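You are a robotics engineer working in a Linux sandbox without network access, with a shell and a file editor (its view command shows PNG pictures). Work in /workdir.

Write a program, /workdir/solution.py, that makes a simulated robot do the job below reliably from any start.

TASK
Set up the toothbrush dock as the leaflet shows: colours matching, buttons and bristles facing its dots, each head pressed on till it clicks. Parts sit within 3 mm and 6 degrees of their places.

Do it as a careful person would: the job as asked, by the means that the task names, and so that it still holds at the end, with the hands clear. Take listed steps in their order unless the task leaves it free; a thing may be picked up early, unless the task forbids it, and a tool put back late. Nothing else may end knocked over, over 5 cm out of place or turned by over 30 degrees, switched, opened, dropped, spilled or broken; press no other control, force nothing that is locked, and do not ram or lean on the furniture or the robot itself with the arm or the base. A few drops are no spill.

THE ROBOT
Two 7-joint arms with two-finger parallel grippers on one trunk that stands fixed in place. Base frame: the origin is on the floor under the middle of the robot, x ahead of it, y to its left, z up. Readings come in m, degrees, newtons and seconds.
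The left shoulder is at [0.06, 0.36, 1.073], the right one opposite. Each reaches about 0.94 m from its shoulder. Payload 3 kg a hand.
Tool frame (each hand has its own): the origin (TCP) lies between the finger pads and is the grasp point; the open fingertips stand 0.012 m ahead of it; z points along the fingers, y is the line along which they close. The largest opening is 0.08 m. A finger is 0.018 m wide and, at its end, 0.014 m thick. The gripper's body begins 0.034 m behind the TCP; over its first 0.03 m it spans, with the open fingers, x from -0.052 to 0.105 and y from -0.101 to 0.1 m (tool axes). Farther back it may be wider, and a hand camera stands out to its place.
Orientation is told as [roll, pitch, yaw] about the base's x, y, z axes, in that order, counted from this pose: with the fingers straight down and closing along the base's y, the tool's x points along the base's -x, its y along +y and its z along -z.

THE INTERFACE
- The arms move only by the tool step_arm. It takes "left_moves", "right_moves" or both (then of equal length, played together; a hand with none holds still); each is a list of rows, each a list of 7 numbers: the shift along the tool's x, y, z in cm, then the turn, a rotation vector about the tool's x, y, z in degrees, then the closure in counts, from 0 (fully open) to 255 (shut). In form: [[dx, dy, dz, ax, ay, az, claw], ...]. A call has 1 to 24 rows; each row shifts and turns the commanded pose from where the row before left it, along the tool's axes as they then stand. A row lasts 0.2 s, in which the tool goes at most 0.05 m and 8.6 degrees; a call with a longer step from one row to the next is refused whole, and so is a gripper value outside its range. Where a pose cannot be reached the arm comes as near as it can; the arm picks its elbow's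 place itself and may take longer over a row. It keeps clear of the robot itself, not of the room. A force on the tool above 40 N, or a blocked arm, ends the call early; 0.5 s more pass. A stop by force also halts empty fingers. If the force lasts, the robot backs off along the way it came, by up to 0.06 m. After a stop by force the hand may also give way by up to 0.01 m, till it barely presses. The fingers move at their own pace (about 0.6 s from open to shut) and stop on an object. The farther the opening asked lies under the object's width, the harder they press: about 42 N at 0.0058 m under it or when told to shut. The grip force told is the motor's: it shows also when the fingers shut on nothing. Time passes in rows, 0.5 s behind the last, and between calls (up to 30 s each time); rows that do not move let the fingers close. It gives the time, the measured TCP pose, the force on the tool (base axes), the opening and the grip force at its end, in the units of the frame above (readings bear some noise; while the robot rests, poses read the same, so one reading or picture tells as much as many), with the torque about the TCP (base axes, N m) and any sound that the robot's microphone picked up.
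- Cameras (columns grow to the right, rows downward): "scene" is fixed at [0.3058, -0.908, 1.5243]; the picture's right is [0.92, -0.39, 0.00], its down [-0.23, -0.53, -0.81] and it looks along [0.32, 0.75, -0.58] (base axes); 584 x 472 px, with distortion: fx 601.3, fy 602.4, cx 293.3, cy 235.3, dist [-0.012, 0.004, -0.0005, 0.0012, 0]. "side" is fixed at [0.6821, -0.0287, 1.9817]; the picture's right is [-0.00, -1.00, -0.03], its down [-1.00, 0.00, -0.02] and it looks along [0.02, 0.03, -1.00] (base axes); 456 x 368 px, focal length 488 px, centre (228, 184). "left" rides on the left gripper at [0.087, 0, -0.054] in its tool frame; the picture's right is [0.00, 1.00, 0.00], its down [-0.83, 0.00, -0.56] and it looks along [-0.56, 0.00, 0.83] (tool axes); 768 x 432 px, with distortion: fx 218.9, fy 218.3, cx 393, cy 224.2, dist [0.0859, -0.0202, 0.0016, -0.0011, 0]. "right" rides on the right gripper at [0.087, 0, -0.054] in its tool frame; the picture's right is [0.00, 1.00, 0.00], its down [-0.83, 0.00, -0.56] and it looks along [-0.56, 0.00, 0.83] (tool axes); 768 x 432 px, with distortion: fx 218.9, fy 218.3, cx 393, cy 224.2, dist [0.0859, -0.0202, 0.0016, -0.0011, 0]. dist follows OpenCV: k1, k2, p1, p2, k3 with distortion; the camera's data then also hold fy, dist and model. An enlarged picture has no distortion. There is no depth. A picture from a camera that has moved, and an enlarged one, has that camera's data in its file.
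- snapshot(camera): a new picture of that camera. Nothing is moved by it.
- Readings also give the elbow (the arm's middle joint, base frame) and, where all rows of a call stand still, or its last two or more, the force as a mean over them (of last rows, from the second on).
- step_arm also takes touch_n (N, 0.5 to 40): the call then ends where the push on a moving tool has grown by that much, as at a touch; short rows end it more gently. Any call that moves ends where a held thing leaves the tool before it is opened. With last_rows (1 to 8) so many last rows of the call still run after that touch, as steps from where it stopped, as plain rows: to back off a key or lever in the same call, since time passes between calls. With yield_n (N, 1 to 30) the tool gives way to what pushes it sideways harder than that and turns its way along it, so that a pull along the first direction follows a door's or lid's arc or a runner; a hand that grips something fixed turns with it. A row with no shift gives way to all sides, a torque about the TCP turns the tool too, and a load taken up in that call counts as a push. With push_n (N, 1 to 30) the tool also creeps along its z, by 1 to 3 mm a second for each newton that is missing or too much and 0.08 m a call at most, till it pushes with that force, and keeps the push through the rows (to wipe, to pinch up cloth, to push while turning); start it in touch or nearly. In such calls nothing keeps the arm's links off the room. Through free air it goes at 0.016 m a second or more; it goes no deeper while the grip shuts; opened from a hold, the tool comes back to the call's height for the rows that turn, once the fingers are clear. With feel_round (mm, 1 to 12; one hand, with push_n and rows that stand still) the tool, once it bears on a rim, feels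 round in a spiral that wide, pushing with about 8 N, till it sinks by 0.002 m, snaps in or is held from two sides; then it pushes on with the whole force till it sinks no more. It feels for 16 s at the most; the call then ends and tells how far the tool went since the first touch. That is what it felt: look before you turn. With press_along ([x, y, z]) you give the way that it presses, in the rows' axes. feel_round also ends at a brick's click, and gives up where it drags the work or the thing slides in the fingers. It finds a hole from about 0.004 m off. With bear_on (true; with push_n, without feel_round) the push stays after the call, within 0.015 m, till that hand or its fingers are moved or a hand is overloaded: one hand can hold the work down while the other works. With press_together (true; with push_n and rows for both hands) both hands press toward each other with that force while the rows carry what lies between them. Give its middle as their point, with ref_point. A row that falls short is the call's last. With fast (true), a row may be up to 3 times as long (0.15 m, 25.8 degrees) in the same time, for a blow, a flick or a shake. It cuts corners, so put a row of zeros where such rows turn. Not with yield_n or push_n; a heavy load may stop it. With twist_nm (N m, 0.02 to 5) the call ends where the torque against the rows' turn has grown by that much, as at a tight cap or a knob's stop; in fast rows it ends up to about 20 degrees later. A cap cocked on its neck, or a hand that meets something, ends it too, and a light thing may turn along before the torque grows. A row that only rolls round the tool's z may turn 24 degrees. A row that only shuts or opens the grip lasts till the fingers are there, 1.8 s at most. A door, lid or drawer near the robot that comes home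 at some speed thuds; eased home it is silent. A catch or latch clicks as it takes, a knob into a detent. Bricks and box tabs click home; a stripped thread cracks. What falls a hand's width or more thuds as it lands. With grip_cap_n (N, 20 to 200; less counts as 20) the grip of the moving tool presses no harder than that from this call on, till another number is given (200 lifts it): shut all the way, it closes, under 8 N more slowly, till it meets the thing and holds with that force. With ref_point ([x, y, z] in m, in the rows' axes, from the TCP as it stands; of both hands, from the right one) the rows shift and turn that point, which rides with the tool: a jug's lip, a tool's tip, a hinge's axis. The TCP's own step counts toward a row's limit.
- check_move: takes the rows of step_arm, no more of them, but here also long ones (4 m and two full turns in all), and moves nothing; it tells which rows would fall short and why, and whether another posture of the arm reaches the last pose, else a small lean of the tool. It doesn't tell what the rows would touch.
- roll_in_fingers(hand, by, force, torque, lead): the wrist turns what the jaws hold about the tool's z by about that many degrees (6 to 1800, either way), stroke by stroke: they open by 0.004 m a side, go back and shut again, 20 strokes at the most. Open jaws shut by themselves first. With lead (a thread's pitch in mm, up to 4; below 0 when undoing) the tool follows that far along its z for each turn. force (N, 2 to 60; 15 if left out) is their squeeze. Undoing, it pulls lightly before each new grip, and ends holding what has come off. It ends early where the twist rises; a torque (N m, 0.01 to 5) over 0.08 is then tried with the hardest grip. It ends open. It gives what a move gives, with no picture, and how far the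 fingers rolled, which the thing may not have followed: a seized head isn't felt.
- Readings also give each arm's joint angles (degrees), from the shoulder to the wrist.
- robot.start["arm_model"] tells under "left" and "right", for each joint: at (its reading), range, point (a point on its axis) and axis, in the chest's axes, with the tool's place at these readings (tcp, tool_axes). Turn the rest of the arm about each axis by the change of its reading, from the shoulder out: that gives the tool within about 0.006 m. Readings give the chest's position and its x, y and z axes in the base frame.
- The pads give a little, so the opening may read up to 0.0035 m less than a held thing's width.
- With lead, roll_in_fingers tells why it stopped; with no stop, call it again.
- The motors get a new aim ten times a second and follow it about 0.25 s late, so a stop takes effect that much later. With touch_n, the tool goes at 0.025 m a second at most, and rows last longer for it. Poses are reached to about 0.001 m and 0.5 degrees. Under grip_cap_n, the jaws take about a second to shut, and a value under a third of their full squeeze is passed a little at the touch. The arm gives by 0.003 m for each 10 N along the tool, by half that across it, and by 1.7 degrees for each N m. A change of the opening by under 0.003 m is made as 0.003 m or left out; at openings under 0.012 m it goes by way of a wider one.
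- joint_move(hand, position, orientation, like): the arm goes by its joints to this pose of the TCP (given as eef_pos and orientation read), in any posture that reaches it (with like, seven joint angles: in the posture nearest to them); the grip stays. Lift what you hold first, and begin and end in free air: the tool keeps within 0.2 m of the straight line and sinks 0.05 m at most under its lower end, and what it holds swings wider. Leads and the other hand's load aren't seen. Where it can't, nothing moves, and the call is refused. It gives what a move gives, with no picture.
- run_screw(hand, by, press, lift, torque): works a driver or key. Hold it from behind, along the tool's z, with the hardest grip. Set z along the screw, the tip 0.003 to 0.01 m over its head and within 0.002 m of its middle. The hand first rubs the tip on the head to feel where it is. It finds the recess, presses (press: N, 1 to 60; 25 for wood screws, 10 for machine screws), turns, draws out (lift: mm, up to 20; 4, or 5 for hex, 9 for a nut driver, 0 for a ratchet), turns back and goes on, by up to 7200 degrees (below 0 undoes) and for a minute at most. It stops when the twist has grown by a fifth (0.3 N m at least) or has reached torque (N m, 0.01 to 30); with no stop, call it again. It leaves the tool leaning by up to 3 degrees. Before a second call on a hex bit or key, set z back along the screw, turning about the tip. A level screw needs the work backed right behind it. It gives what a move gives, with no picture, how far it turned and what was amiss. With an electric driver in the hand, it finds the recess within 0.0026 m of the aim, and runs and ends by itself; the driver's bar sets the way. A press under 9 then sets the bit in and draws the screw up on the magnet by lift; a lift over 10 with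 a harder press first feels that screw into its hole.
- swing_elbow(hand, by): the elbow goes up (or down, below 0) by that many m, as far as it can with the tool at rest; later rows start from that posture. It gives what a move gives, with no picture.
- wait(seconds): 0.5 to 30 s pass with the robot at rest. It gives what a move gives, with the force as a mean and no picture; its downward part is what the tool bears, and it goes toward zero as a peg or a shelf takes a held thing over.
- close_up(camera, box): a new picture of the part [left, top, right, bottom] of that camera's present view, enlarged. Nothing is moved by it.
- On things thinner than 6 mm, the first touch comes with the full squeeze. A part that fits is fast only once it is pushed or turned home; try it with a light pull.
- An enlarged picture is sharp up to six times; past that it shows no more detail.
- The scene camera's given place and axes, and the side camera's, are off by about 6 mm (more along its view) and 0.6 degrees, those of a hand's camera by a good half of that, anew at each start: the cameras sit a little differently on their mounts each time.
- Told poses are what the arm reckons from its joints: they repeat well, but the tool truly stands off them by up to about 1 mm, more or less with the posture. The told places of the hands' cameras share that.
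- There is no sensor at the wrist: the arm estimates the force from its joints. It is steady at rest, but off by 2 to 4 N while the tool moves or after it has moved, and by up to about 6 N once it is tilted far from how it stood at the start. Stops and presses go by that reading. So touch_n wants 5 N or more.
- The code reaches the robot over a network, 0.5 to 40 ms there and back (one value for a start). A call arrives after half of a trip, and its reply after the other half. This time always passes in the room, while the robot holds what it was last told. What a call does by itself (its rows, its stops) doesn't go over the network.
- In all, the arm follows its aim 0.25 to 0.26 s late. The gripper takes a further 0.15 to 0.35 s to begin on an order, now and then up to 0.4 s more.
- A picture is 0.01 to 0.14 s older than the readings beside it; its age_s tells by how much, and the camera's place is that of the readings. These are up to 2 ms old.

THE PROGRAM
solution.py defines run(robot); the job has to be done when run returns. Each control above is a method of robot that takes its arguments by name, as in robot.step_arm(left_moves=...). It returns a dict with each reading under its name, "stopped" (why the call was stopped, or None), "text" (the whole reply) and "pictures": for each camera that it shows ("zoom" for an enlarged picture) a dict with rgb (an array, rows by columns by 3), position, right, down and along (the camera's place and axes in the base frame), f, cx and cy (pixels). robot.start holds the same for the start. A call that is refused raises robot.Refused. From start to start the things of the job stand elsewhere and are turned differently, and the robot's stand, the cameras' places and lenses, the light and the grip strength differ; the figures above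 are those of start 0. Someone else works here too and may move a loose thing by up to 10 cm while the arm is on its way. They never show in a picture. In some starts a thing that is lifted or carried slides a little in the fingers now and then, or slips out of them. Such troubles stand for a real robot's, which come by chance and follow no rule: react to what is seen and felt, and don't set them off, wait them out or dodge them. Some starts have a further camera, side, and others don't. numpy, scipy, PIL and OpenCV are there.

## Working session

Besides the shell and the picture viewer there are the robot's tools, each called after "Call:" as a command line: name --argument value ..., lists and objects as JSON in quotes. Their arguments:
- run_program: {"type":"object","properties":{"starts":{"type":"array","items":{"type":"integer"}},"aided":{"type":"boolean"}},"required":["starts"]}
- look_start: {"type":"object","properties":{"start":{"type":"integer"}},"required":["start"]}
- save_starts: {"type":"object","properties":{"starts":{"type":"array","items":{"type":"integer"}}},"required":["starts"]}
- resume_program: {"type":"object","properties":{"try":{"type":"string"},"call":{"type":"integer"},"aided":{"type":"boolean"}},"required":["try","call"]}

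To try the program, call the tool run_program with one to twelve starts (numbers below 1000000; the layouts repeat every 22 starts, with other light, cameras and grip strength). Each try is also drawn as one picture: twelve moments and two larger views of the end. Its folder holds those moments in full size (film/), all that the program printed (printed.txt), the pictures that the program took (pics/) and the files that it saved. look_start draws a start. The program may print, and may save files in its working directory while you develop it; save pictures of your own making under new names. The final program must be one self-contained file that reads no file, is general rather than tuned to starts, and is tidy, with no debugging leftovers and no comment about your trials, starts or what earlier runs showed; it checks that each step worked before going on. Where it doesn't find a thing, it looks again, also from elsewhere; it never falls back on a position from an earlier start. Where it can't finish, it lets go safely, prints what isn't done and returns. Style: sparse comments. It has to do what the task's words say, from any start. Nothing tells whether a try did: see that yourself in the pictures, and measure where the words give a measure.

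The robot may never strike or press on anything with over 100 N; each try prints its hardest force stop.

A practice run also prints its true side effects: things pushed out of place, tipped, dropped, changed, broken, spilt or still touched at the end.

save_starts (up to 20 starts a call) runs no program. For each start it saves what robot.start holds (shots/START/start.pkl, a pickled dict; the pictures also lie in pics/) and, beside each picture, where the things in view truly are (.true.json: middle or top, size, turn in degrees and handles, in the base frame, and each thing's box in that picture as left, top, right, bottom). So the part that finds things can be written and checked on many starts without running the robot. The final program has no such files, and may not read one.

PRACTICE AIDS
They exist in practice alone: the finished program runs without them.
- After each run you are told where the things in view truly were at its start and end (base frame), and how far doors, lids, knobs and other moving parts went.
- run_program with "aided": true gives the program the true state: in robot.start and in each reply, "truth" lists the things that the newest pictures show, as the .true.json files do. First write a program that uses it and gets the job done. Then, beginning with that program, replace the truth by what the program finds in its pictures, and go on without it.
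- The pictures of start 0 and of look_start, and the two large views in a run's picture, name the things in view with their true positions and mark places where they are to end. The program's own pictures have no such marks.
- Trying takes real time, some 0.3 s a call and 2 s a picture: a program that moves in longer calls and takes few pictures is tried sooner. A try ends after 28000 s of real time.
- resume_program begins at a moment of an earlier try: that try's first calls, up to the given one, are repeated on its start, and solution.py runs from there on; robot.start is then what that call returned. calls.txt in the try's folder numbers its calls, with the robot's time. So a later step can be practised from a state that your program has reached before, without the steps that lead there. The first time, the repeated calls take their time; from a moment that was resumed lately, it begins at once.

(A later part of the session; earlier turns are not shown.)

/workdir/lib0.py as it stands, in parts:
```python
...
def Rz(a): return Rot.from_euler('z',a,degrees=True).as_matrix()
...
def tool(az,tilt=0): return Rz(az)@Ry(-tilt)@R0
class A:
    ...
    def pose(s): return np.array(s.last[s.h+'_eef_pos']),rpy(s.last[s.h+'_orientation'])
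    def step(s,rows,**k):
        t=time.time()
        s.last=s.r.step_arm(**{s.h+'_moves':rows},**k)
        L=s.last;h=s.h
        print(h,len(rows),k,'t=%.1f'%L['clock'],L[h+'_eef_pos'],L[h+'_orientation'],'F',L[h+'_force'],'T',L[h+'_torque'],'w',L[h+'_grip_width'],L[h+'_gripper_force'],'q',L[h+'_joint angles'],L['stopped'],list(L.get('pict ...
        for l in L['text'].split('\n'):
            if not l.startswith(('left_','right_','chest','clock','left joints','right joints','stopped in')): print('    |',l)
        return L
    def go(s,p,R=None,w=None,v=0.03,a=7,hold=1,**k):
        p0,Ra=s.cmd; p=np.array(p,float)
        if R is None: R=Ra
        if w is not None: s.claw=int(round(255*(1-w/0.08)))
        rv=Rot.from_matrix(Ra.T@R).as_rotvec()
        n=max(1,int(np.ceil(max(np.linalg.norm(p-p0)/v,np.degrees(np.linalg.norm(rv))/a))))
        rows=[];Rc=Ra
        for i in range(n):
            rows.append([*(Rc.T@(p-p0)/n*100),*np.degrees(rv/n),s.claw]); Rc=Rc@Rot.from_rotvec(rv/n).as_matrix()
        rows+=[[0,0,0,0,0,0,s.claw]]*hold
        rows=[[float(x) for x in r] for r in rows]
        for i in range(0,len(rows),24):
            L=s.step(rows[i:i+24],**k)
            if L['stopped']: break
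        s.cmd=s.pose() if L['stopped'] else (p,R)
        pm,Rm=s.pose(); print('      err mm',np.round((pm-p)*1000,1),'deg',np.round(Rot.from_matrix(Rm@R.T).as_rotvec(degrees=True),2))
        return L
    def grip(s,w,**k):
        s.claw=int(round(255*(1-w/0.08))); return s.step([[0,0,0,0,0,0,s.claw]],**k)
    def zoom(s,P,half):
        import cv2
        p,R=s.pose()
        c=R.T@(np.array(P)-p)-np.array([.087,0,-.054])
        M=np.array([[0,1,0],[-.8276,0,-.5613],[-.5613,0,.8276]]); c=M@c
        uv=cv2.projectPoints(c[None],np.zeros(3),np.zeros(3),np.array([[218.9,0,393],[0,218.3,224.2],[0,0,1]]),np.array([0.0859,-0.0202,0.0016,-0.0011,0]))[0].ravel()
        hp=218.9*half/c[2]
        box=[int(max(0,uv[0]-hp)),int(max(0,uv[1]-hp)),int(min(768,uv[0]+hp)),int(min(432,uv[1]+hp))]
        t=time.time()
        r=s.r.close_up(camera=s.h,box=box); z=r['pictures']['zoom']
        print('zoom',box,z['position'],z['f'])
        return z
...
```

View /workdir/pics/a.png

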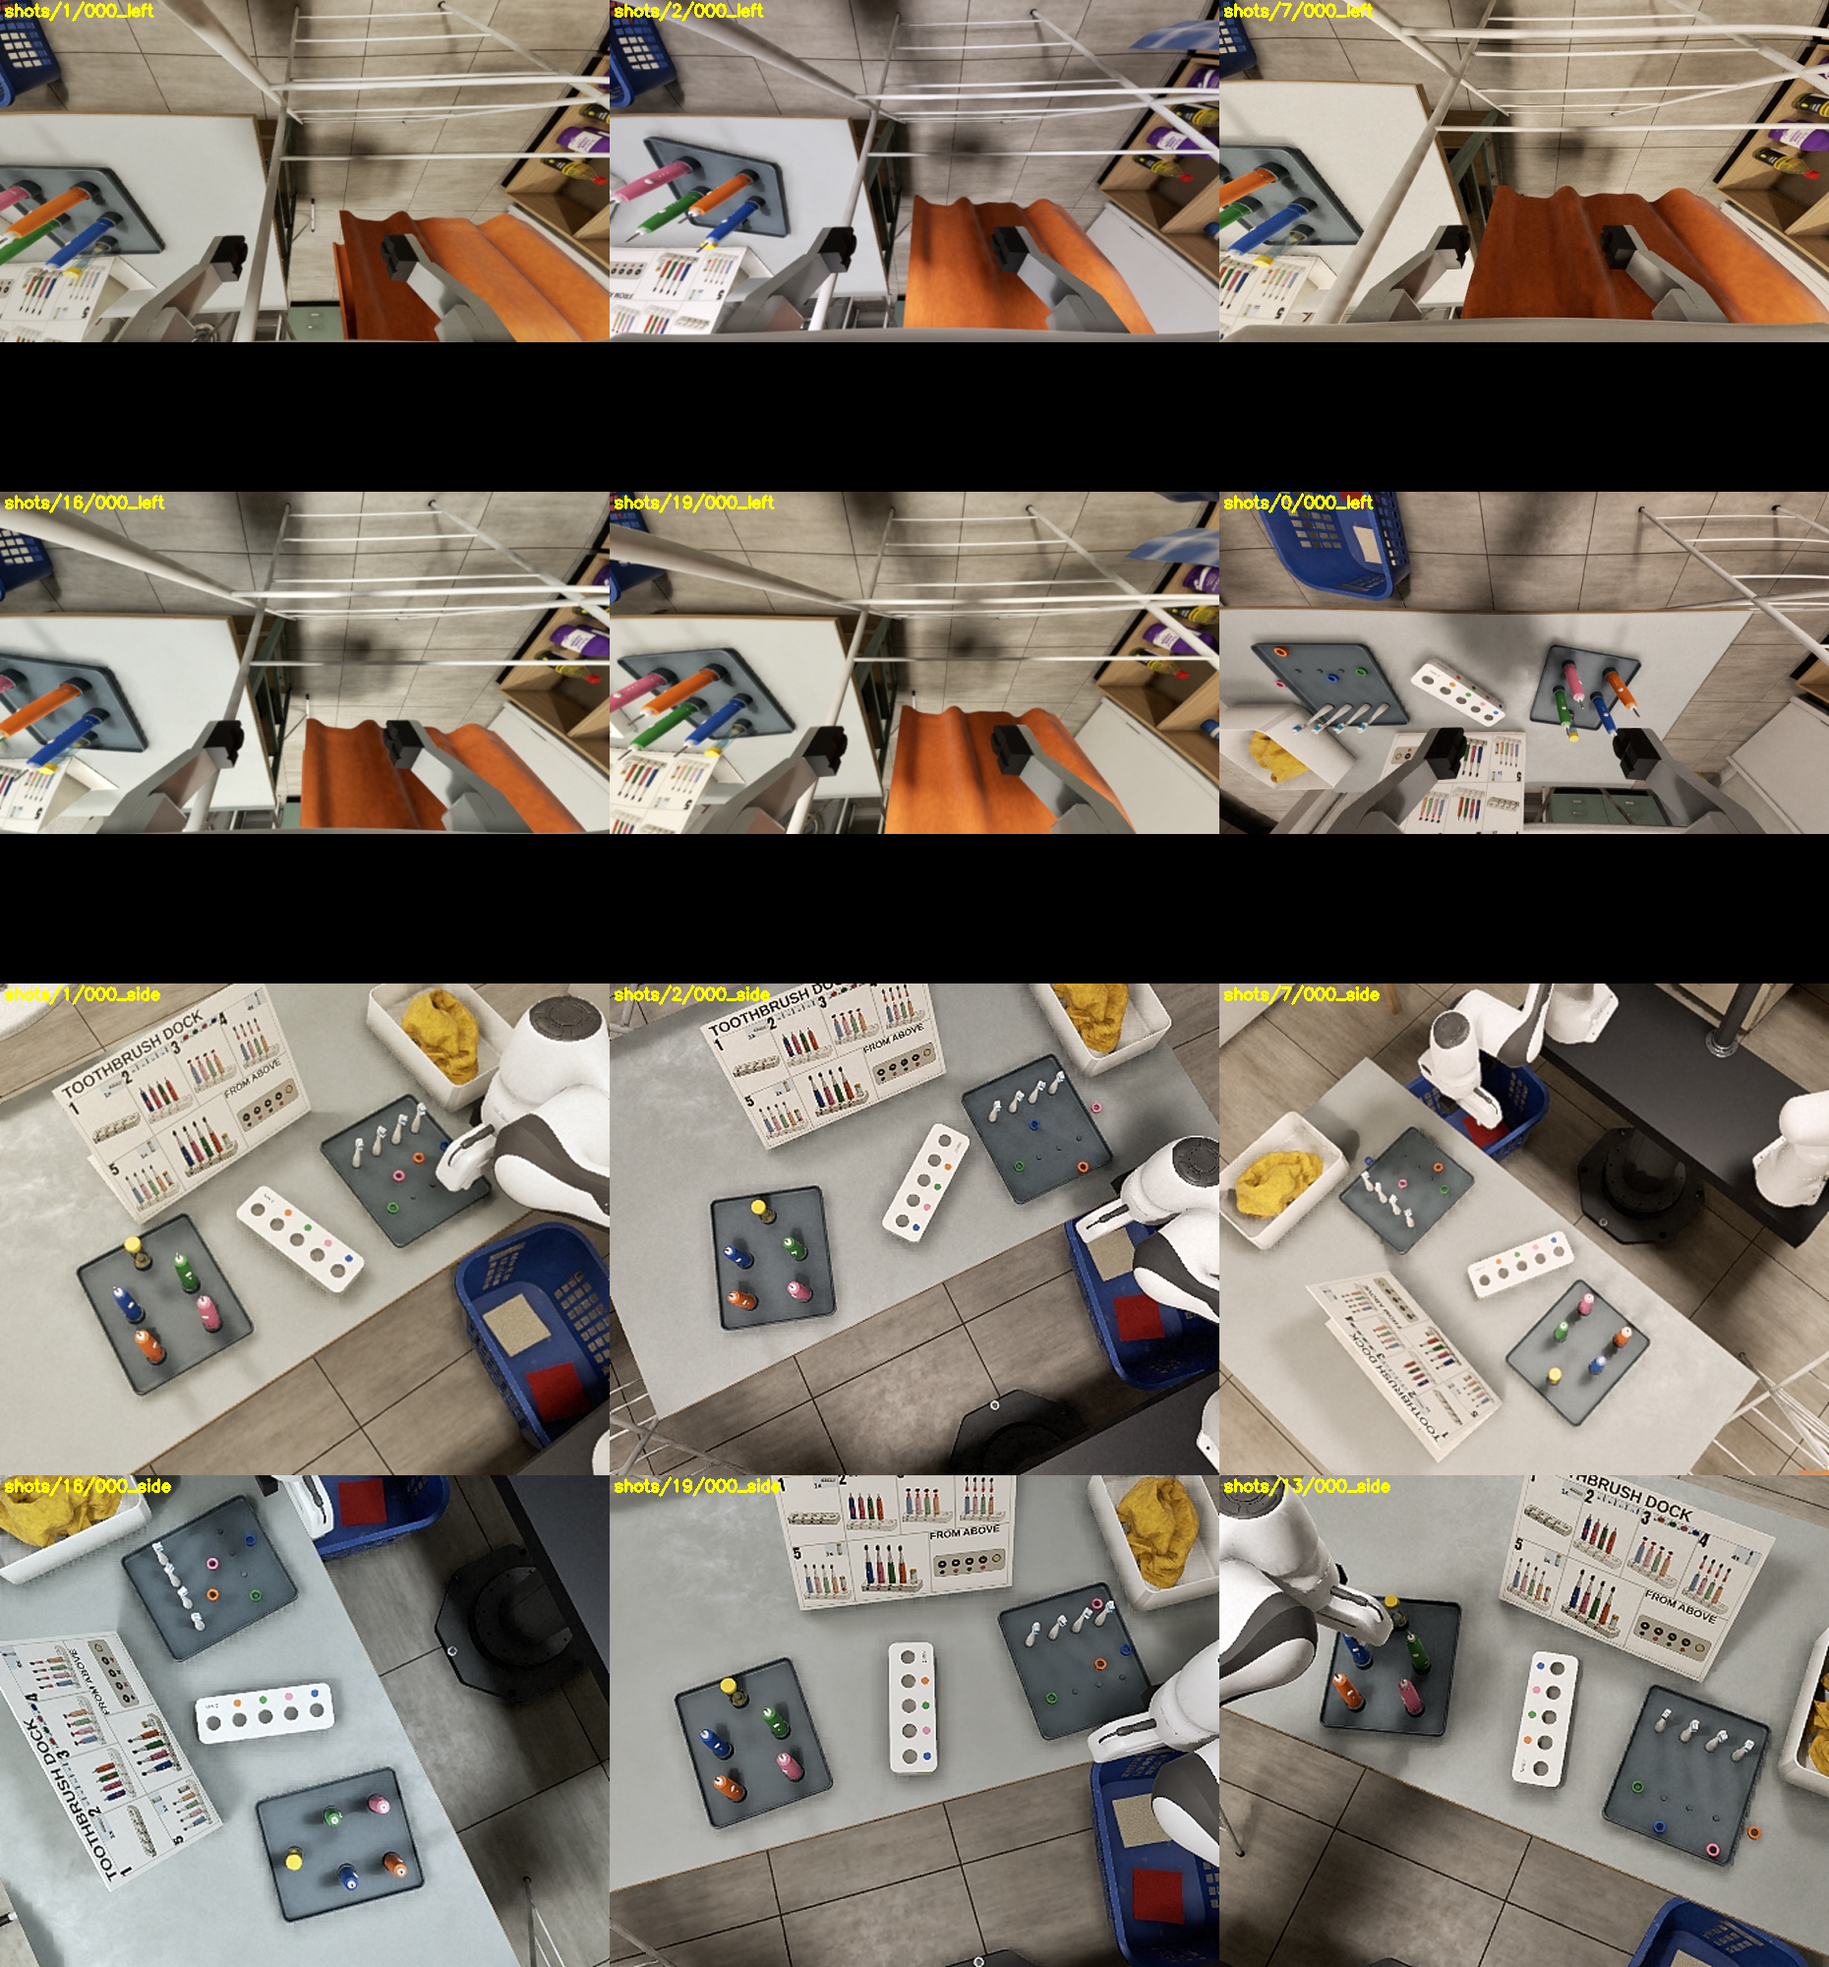

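```bash
cd /workdir; python3 - <<'E'
s=open('lib0.py').read()
s=s.replace("""        print(h,len(rows),k,'t=%.1f'%L['clock'],L[h+'_eef_pos'],L[h+'_orientation'],'F',L[h+'_force'],'T',L[h+'_torque'],'w',L[h+'_grip_width'],L[h+'_gripper_force'],'q',L[h+'_joint angles'],L['stopped'],list(L.get('pictures',{})),'%.1fs'%(time.time()-t))""",
"""        print(h,len(rows),k or '','t=%.1f'%L['clock'],L[h+'_eef_pos'],L[h+'_orientation'],'F',L[h+'_force'],'w',L[h+'_grip_width'],L[h+'_gripper_force'],'q',[round(x) for x in L[h+'_joint angles']],L['stopped'] or '')""")
s=s.replace("pm,Rm=s.pose(); print('      err mm'","pm,Rm=s.pose()\n        if np.linalg.norm(pm-p)>0.003: print('      err mm'")
s=s.replace("print('zoom',box,z['position'],z['f'])","s.T=r.get('truth')")
s+='''
def wrap(a): return (a+180)%360-180
def fly(a,p,az,tilt=0,w=None):
    p0=a.cmd[0];az0,t0=a.at
    n=int(max(abs(az-az0)//150+1,1))
    for i in range(1,n+1):
        L=a.go(p0+(np.array(p)-p0)*i/n,tool(az0+(az-az0)*i/n,t0+(tilt-t0)*i/n),w=w)
    a.at=(az,tilt);return L
'''
open('lib0.py','w').write(s)
E
cat > e1.py <<'E'
import json
def run(robot):
    L=A(robot,'left');R=A(robot,'right');L.at=R.at=(0,0)
    known={}
    def upd(T):
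        for t in T or []:
            n=t['name']
            if n=='brush head': continue
            if n in known and np.linalg.norm(np.array(known[n]['centre'])-t['centre'])>0.004 and n!=upd.held: print('MOVED',n,known[n]['centre'],t['centre'],t['tilt'])
            known[n]=t
    upd.held=None
    upd(robot.start['truth'])
    heads=[t for t in robot.start['truth'] if t['name']=='brush head']
    def look(a,P,h):
        a.zoom(P,h);upd(a.T);return a.T
    def get(n): return np.array(known[n]['centre']),known[n]['yaw']
    def over(a):
        r=robot.close_up(camera=a.h,box=[137,40,649,328]);upd(r['truth'])
    p=L.cmd[0];L.go([p[0],min(p[1],0.4),p[2]])
    fly(L,[0.66,0.30,1.05],0,-15);over(L)
    fly(R,[0.66,-0.45,1.05],0,-15);over(R)
    fly(L,[0.62,0.0,1.05],0,-15);over(L)
    fly(L,[0.55,0.30,1.05],0,0)
    fly(R,[0.62,-0.15,1.05],0,-15);over(R)
    fly(R,[0.5,-0.35,1.05],0,0)
    D='toothbrush dock'
    d,yaw=get(D)
    for a,sg in ((R,-1),(L,1)):
        c=np.array([min(d[0]-0.06,0.68),d[1]+0.04*sg,0.93])
        for off,az,tilt in [((0,0,0),0,0),((-.02,0,0),-120*sg,0),((-.02,0,0),40*sg,0),((-0.02,0,-.05),0,28),((-.04,0.04*sg,.03),0,-20)]:
            fly(a,c+off,az,tilt);look(a,d+[0,0,.015],0.13)
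        fly(a,[0.5,0.35*sg,1.05],0,0)
    ht,_=get('brush head tray');lt,ly=get('handle tray')
    ymax=lt[1]-0.115*abs(np.sin(np.radians(ly)))-0.135*abs(np.cos(np.radians(ly)));ymin=ht[1]+0.125
    tgt=np.array([ht[0]-0.115,np.clip(0.02,ymin+0.135,ymax-0.135)])
    d,yaw=get(D);turn=wrap(90-yaw)
    best=min([(abs(az+turn/2+80),az) for az in yaw+90+180*np.arange(-3,3)]);az=best[1]
    sx=min([(np.linalg.norm((d+Rz(yaw)@[s,.006,0])[:2]-[.06,.36]),s) for s in(.024,-.024)])[1]
    p=d+Rz(yaw)@[sx,.006,0];far=np.linalg.norm(p[:2]-[.06,.36])>0.77
    tilt=12*np.sign(np.cos(np.radians(az+28))) if far else 0
    fly(L,[min(p[0],0.7),p[1],0.97],az,tilt,w=0.034);fly(L,[p[0],p[1],0.81],az,tilt)
    look(L,[p[0],p[1],0.77],0.07)
    d,yaw=get(D);p=d+Rz(yaw)@[sx,.006,0];L.go([p[0],p[1],0.81])
    L.go([p[0],p[1],0.769],touch_n=8);L.grip(0);upd.held=D
    L.go([p[0],p[1],0.81]);q=np.r_[tgt,0]+Rz(90)@[sx,.006,0]
    fly(L,[q[0],q[1],0.81],az+turn,tilt);look(L,[q[0],q[1],0.80],0.1);print(known[D])
    L.go([q[0],q[1],0.765],touch_n=12);L.grip(0.034);L.go([q[0],q[1],0.97]);look(L,[q[0],q[1],0.77],0.13);upd.held=None;print(known[D])
    cols=['blue','pink','green','orange']
    def hole(k):
        d,yaw=get(D);return (d+Rz(yaw)@[(k-2)*.048,.006,0])[:2],yaw
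    for k,c in enumerate(cols):
        n=c+' toothbrush handle';h,y=get(n);az=y+90
        fly(L,[L.cmd[0][0],L.cmd[0][1],1.03],*L.at)
        fly(L,[h[0],h[1],0.93],az,0,w=0.036) if False else (fly(L,[h[0],h[1],1.0],az,0,w=0.036),L.go([h[0],h[1],0.92]))
        look(L,h,0.06);h,y=get(n)
        L.go([h[0],h[1],0.8625]);L.grip(0);upd.held=n
        L.go([h[0],h[1],0.90]);L.go([h[0],h[1],1.025])
        q,dy=hole(k);fly(L,[q[0],q[1],1.025],dy-270);q,dy=hole(k)
        L.go([q[0],q[1],0.90]);look(L,[q[0],q[1],0.83],0.08);print(known[n])
        L.go([q[0],q[1],0.855],touch_n=8);L.grip(0.036);L.go([q[0],q[1],0.92]);look(L,[q[0],q[1],0.83],0.07);upd.held=None;print('RES',known[n],q)
    fly(L,[L.cmd[0][0],L.cmd[0][1],1.03],*L.at);fly(L,[0.55,0.35,1.05],0,0)
    for k,c in enumerate(cols):
        n=c+' marker ring';h,y=get(n)
        tilt=12 if h[0]>ht[0]-0.02 else 0
        fly(R,[h[0],h[1],0.96],0,tilt,w=0.032);R.go([h[0],h[1],0.82]);look(R,h,0.03);h,y=get(n)
        R.go([h[0],h[1],0.79]);R.go([h[0],h[1],h[2]+0.0095],touch_n=6);R.grip(0);upd.held=n
        R.go([h[0],h[1],0.79]);R.go([h[0],h[1],0.93])
        q,_=get(c+' toothbrush handle');fly(R,[q[0],q[1],0.93],30,tilt);R.go([q[0],q[1],0.912]);look(R,[q[0],q[1],0.885],0.04);print(known[n])
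        R.go([q[0],q[1],0.872],touch_n=8);R.grip(0.032);R.go([q[0],q[1],0.92]);look(R,[q[0],q[1],0.87],0.03);upd.held=None;print('RES',known[n],known[c+' toothbrush handle']['centre'])
        R.go([q[0],q[1],0.96])
    for k,c in enumerate(cols):
        h=np.array(heads[k]['centre']);az=heads[k]['yaw']+90
        fly(R,[h[0],h[1],0.99],az,0,w=0.026);R.go([h[0],h[1],0.87]);look(R,h,0.05)
        R.go([h[0],h[1],0.823]);R.grip(0);R.go([h[0],h[1],0.86],v=0.01);R.go([h[0],h[1],1.045])
        q,_=get(c+' toothbrush handle');fly(R,[q[0],q[1],1.045],hole(k)[1]+90);R.go([q[0],q[1],0.98]);T=look(R,[q[0],q[1],0.91],0.06)
        print([t for t in T if t['name']=='brush head' and t['centre'][2]>0.9])
        R.go([q[0],q[1],0.935],touch_n=8)
        for i in range(5):
            R.go(R.cmd[0]-[0,0,0.002],hold=2)
            if abs(R.last['right_force'][2])>32 or R.last['stopped']: break
        R.grip(0.026);R.go([q[0],q[1],0.99]);T=look(R,[q[0],q[1],0.91],0.06)
        print('RES',[t for t in T if t['name']=='brush head' and t['centre'][2]>0.85 and abs(t['centre'][1]-q[1])<0.02],known[c+' toothbrush handle'])
        R.go([q[0],q[1],1.0])
    fly(R,[0.5,-0.35,1.05],0,0)
    n='sand timer';h,y=get(n);az=np.degrees(np.arctan2(h[1]-.36,h[0]-.06))
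    fly(L,[h[0],h[1],0.92],az,28,w=0.04);L.go([h[0],h[1],0.87]);look(L,h,0.06)
    L.go([h[0],h[1],0.829]);L.grip(0);upd.held=n;L.go([h[0],h[1],0.88])
    q,dy=hole(4);fly(L,[q[0],q[1]+0.04,0.88],dy-180,28);L.go([q[0],q[1],0.868]);look(L,[q[0],q[1],0.8],0.07);print(known[n])
    L.go([q[0],q[1],0.82],touch_n=8);L.grip(0.04);L.go([q[0],q[1]+0.02,0.88]);look(L,[q[0],q[1],0.8],0.07);print('RES',known[n],q)
    fly(L,[0.6,0.3,1.0],-60,0)
E
cat lib0.py e1.py > solution.py
```

```text
(no output)
```

Call:
run_program --starts '[7]' --aided true

```text
start 7: the program ran to its end; ended at 426 s after 281 calls; force stops 0; side effects: tb head3 on the floor; picture: runs/008_start7/film.png
truly, at the start (base frame, m): toothbrush dock middle [0.676, 0.007, 0.755], turned -27.0 degrees; blue toothbrush handle middle [0.744, 0.298, 0.82], turned -67.0 degrees; blue marker ring middle [0.724, -0.471, 0.744], turned 86.0 degrees; pink toothbrush handle middle [0.656, 0.191, 0.82], turned -132.0 degrees; pink marker ring middle [0.713, -0.358, 0.75], turned 12.0 degrees; green toothbrush handle middle [0.741, 0.188, 0.82], turned -82.0 degrees; green marker ring middle [0.655, -0.268, 0.75], turned -90.0 degrees; orange toothbrush handle middle [0.659, 0.301, 0.82], turned -42.0 degrees; orange marker ring middle [0.621, -0.322, 0.75], turned 178.0 degrees; sand timer middle [0.828, 0.24, 0.791], turned -92.0 degrees; brush head middle [0.773, -0.268, 0.792], turned -110.0 degrees; brush head middle [0.773, -0.317, 0.792], turned -75.0 degrees; brush head middle [0.773, -0.365, 0.792], turned -55.0 degrees; brush head middle [0.773, -0.412, 0.792], turned -100.0 degrees; brush head tray middle [0.715, -0.34, 0.753], turned -90.0 degrees; clothes airer middle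 [0.5, 0.95, 0.649], turned -90.0 degrees
truly, at the end (base frame, m): toothbrush dock middle [0.6, -0.012, 0.755], turned 90.0 degrees; blue toothbrush handle middle [0.593, -0.108, 0.822], turned 91.0 degrees; blue marker ring middle [0.724, -0.471, 0.744], turned 86.0 degrees; pink toothbrush handle middle [0.594, -0.06, 0.822], turned 90.0 degrees; pink marker ring middle [0.593, -0.059, 0.87], turned 39.0 degrees; green toothbrush handle middle [0.593, -0.012, 0.822], turned 91.0 degrees; green marker ring middle [0.593, -0.012, 0.87], turned -91.0 degrees; orange toothbrush handle middle [0.594, 0.036, 0.822], turned 97.0 degrees; orange marker ring middle [0.593, 0.035, 0.87], turned -151.0 degrees; sand timer middle [0.594, 0.084, 0.793], turned -173.0 degrees; brush head middle [0.596, -0.108, 0.93], turned 90.0 degrees; brush head middle [0.595, -0.06, 0.93], turned 90.0 degrees; brush head middle [0.592, -0.012, 0.932], turned 90.0 degrees; brush head middle [0.697, 0.339, 0.007], turned 116.0 degrees; handle tray middle [0.743, 0.243, 0.753], turned -92.0 degrees; brush head tray middle [0.714, -0.342, 0.753], turned -90.0 degrees
   | heard: thud, thud, thud
RES [] {'name': 'orange toothbrush handle', 'centre': [0.594, 0.036, 0.822], 'size': [0.026, 0.026, 0.147], 'yaw': 97.0, 'tilt': 0, 'foot_top_z': [0.748, 0.895]}
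right 2  t=400.0 [0.5918, 0.0357, 1.0004] [0.4, -0.8, -180.0] F [0.4, 1.0, -1.5] w 0.0256 0.1 q [13, 27, 28, 96, -14, 62, -135] 
right 14  t=403.3 [0.546, -0.1578, 1.0261] [0.1, 0.0, 90.2] F [-1.2, 2.7, -0.2] w 0.0256 0.1 q [6, -1, 17, 126, 0, 54, -68] 
right 14  t=406.6 [0.5001, -0.3501, 1.0513] [-0.1, 0.1, 0.1] F [0.1, 0.8, -0.5] w 0.0256 0.1 q [-9, -17, 10, 140, 3, 57, -2] 
left 12  t=409.5 [0.8264, 0.2397, 0.9199] [-0.2, -27.9, -8.9] F [-1.5, -1.7, -0.6] w 0.04 0.1 q [0, 40, 9, 93, -14, 20, 9] 
left 3  t=410.8 [0.8272, 0.2399, 0.8702] [-0.2, -27.9, -8.9] F [-0.3, -0.8, -0.1] w 0.04 0.1 q [1, 45, 8, 92, -14, 15, 9] 
left 3  t=412.6 [0.8271, 0.2388, 0.8296] [-0.2, -27.9, -8.9] F [-1.7, 1.4, -0.5] w 0.04 0.1 q [2, 50, 6, 90, -15, 12, 10] 
left 1  t=413.7 [0.8272, 0.239, 0.8299] [-0.2, -27.9, -8.9] F [-1.0, 2.0, -1.0] w 0.0256 37.2 q [2, 50, 6, 90, -15, 12, 10] 
left 3  t=414.8 [0.827, 0.2391, 0.8804] [-0.2, -28.1, -8.9] F [-0.8, -0.9, 0.1] w 0.0256 37.1 q [2, 44, 8, 93, -14, 16, 9] 
left 13  t=417.9 [0.5929, 0.1231, 0.8804] [0.1, -27.9, -90.2] F [0.4, -1.2, -0.9] w 0.0256 37.2 q [-44, 44, 62, 126, -23, 27, -62] 
left 3  t=419.0 [0.5922, 0.084, 0.8677] [0.1, -27.9, -90.1] F [-1.7, -1.1, -1.8] w 0.0256 37.4 q [-36, 45, 58, 124, -24, 24, -58] 
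{'name': 'sand timer', 'centre': [0.593, 0.084, 0.829], 'size': [0.026, 0.026, 0.09], 'yaw': -173.0, 'tilt': 1, 'foot_top_z': [0.784, 0.874]}
left 3 {'touch_n': 8} t=421.4 [0.5934, 0.0836, 0.8321] [0.1, -27.9, -90.1] F [1.2, -0.7, 0.9] w 0.0256 37.3 q [-32, 48, 54, 122, -26, 21, -58] stopped in row 2 (left hand): the force on the tool changed by as much as was asked; the commanded pose now lies on the row's line, as far along as the tool got
      err mm [-0.6 -0.4 12.1] deg [ 0.1  -0.09 -0.05]
left 1  t=422.3 [0.5933, 0.0836, 0.8321] [0.1, -27.9, -90.1] F [1.4, -0.9, 0.4] w 0.0396 0.2 q [-32, 48, 54, 122, -26, 21, -58] 
left 3  t=423.4 [0.5924, 0.1037, 0.8799] [0.1, -27.9, -90.1] F [-1.5, -1.0, 0.8] w 0.0396 0.0 q [-41, 44, 61, 125, -23, 26, -60] 
RES {'name': 'sand timer', 'centre': [0.594, 0.084, 0.793], 'size': [0.026, 0.026, 0.09], 'yaw': -173.0, 'tilt': 0, 'foot_top_z': [0.748, 0.838]} [0.594 0.084]
left 9  t=425.7 [0.5992, 0.3001, 0.9993] [0.0, -0.3, -60.0] F [0.0, 0.5, -1.6] w 0.0396 0.1 q [-60, 10, 68, 125, -11, 52, -46]
```

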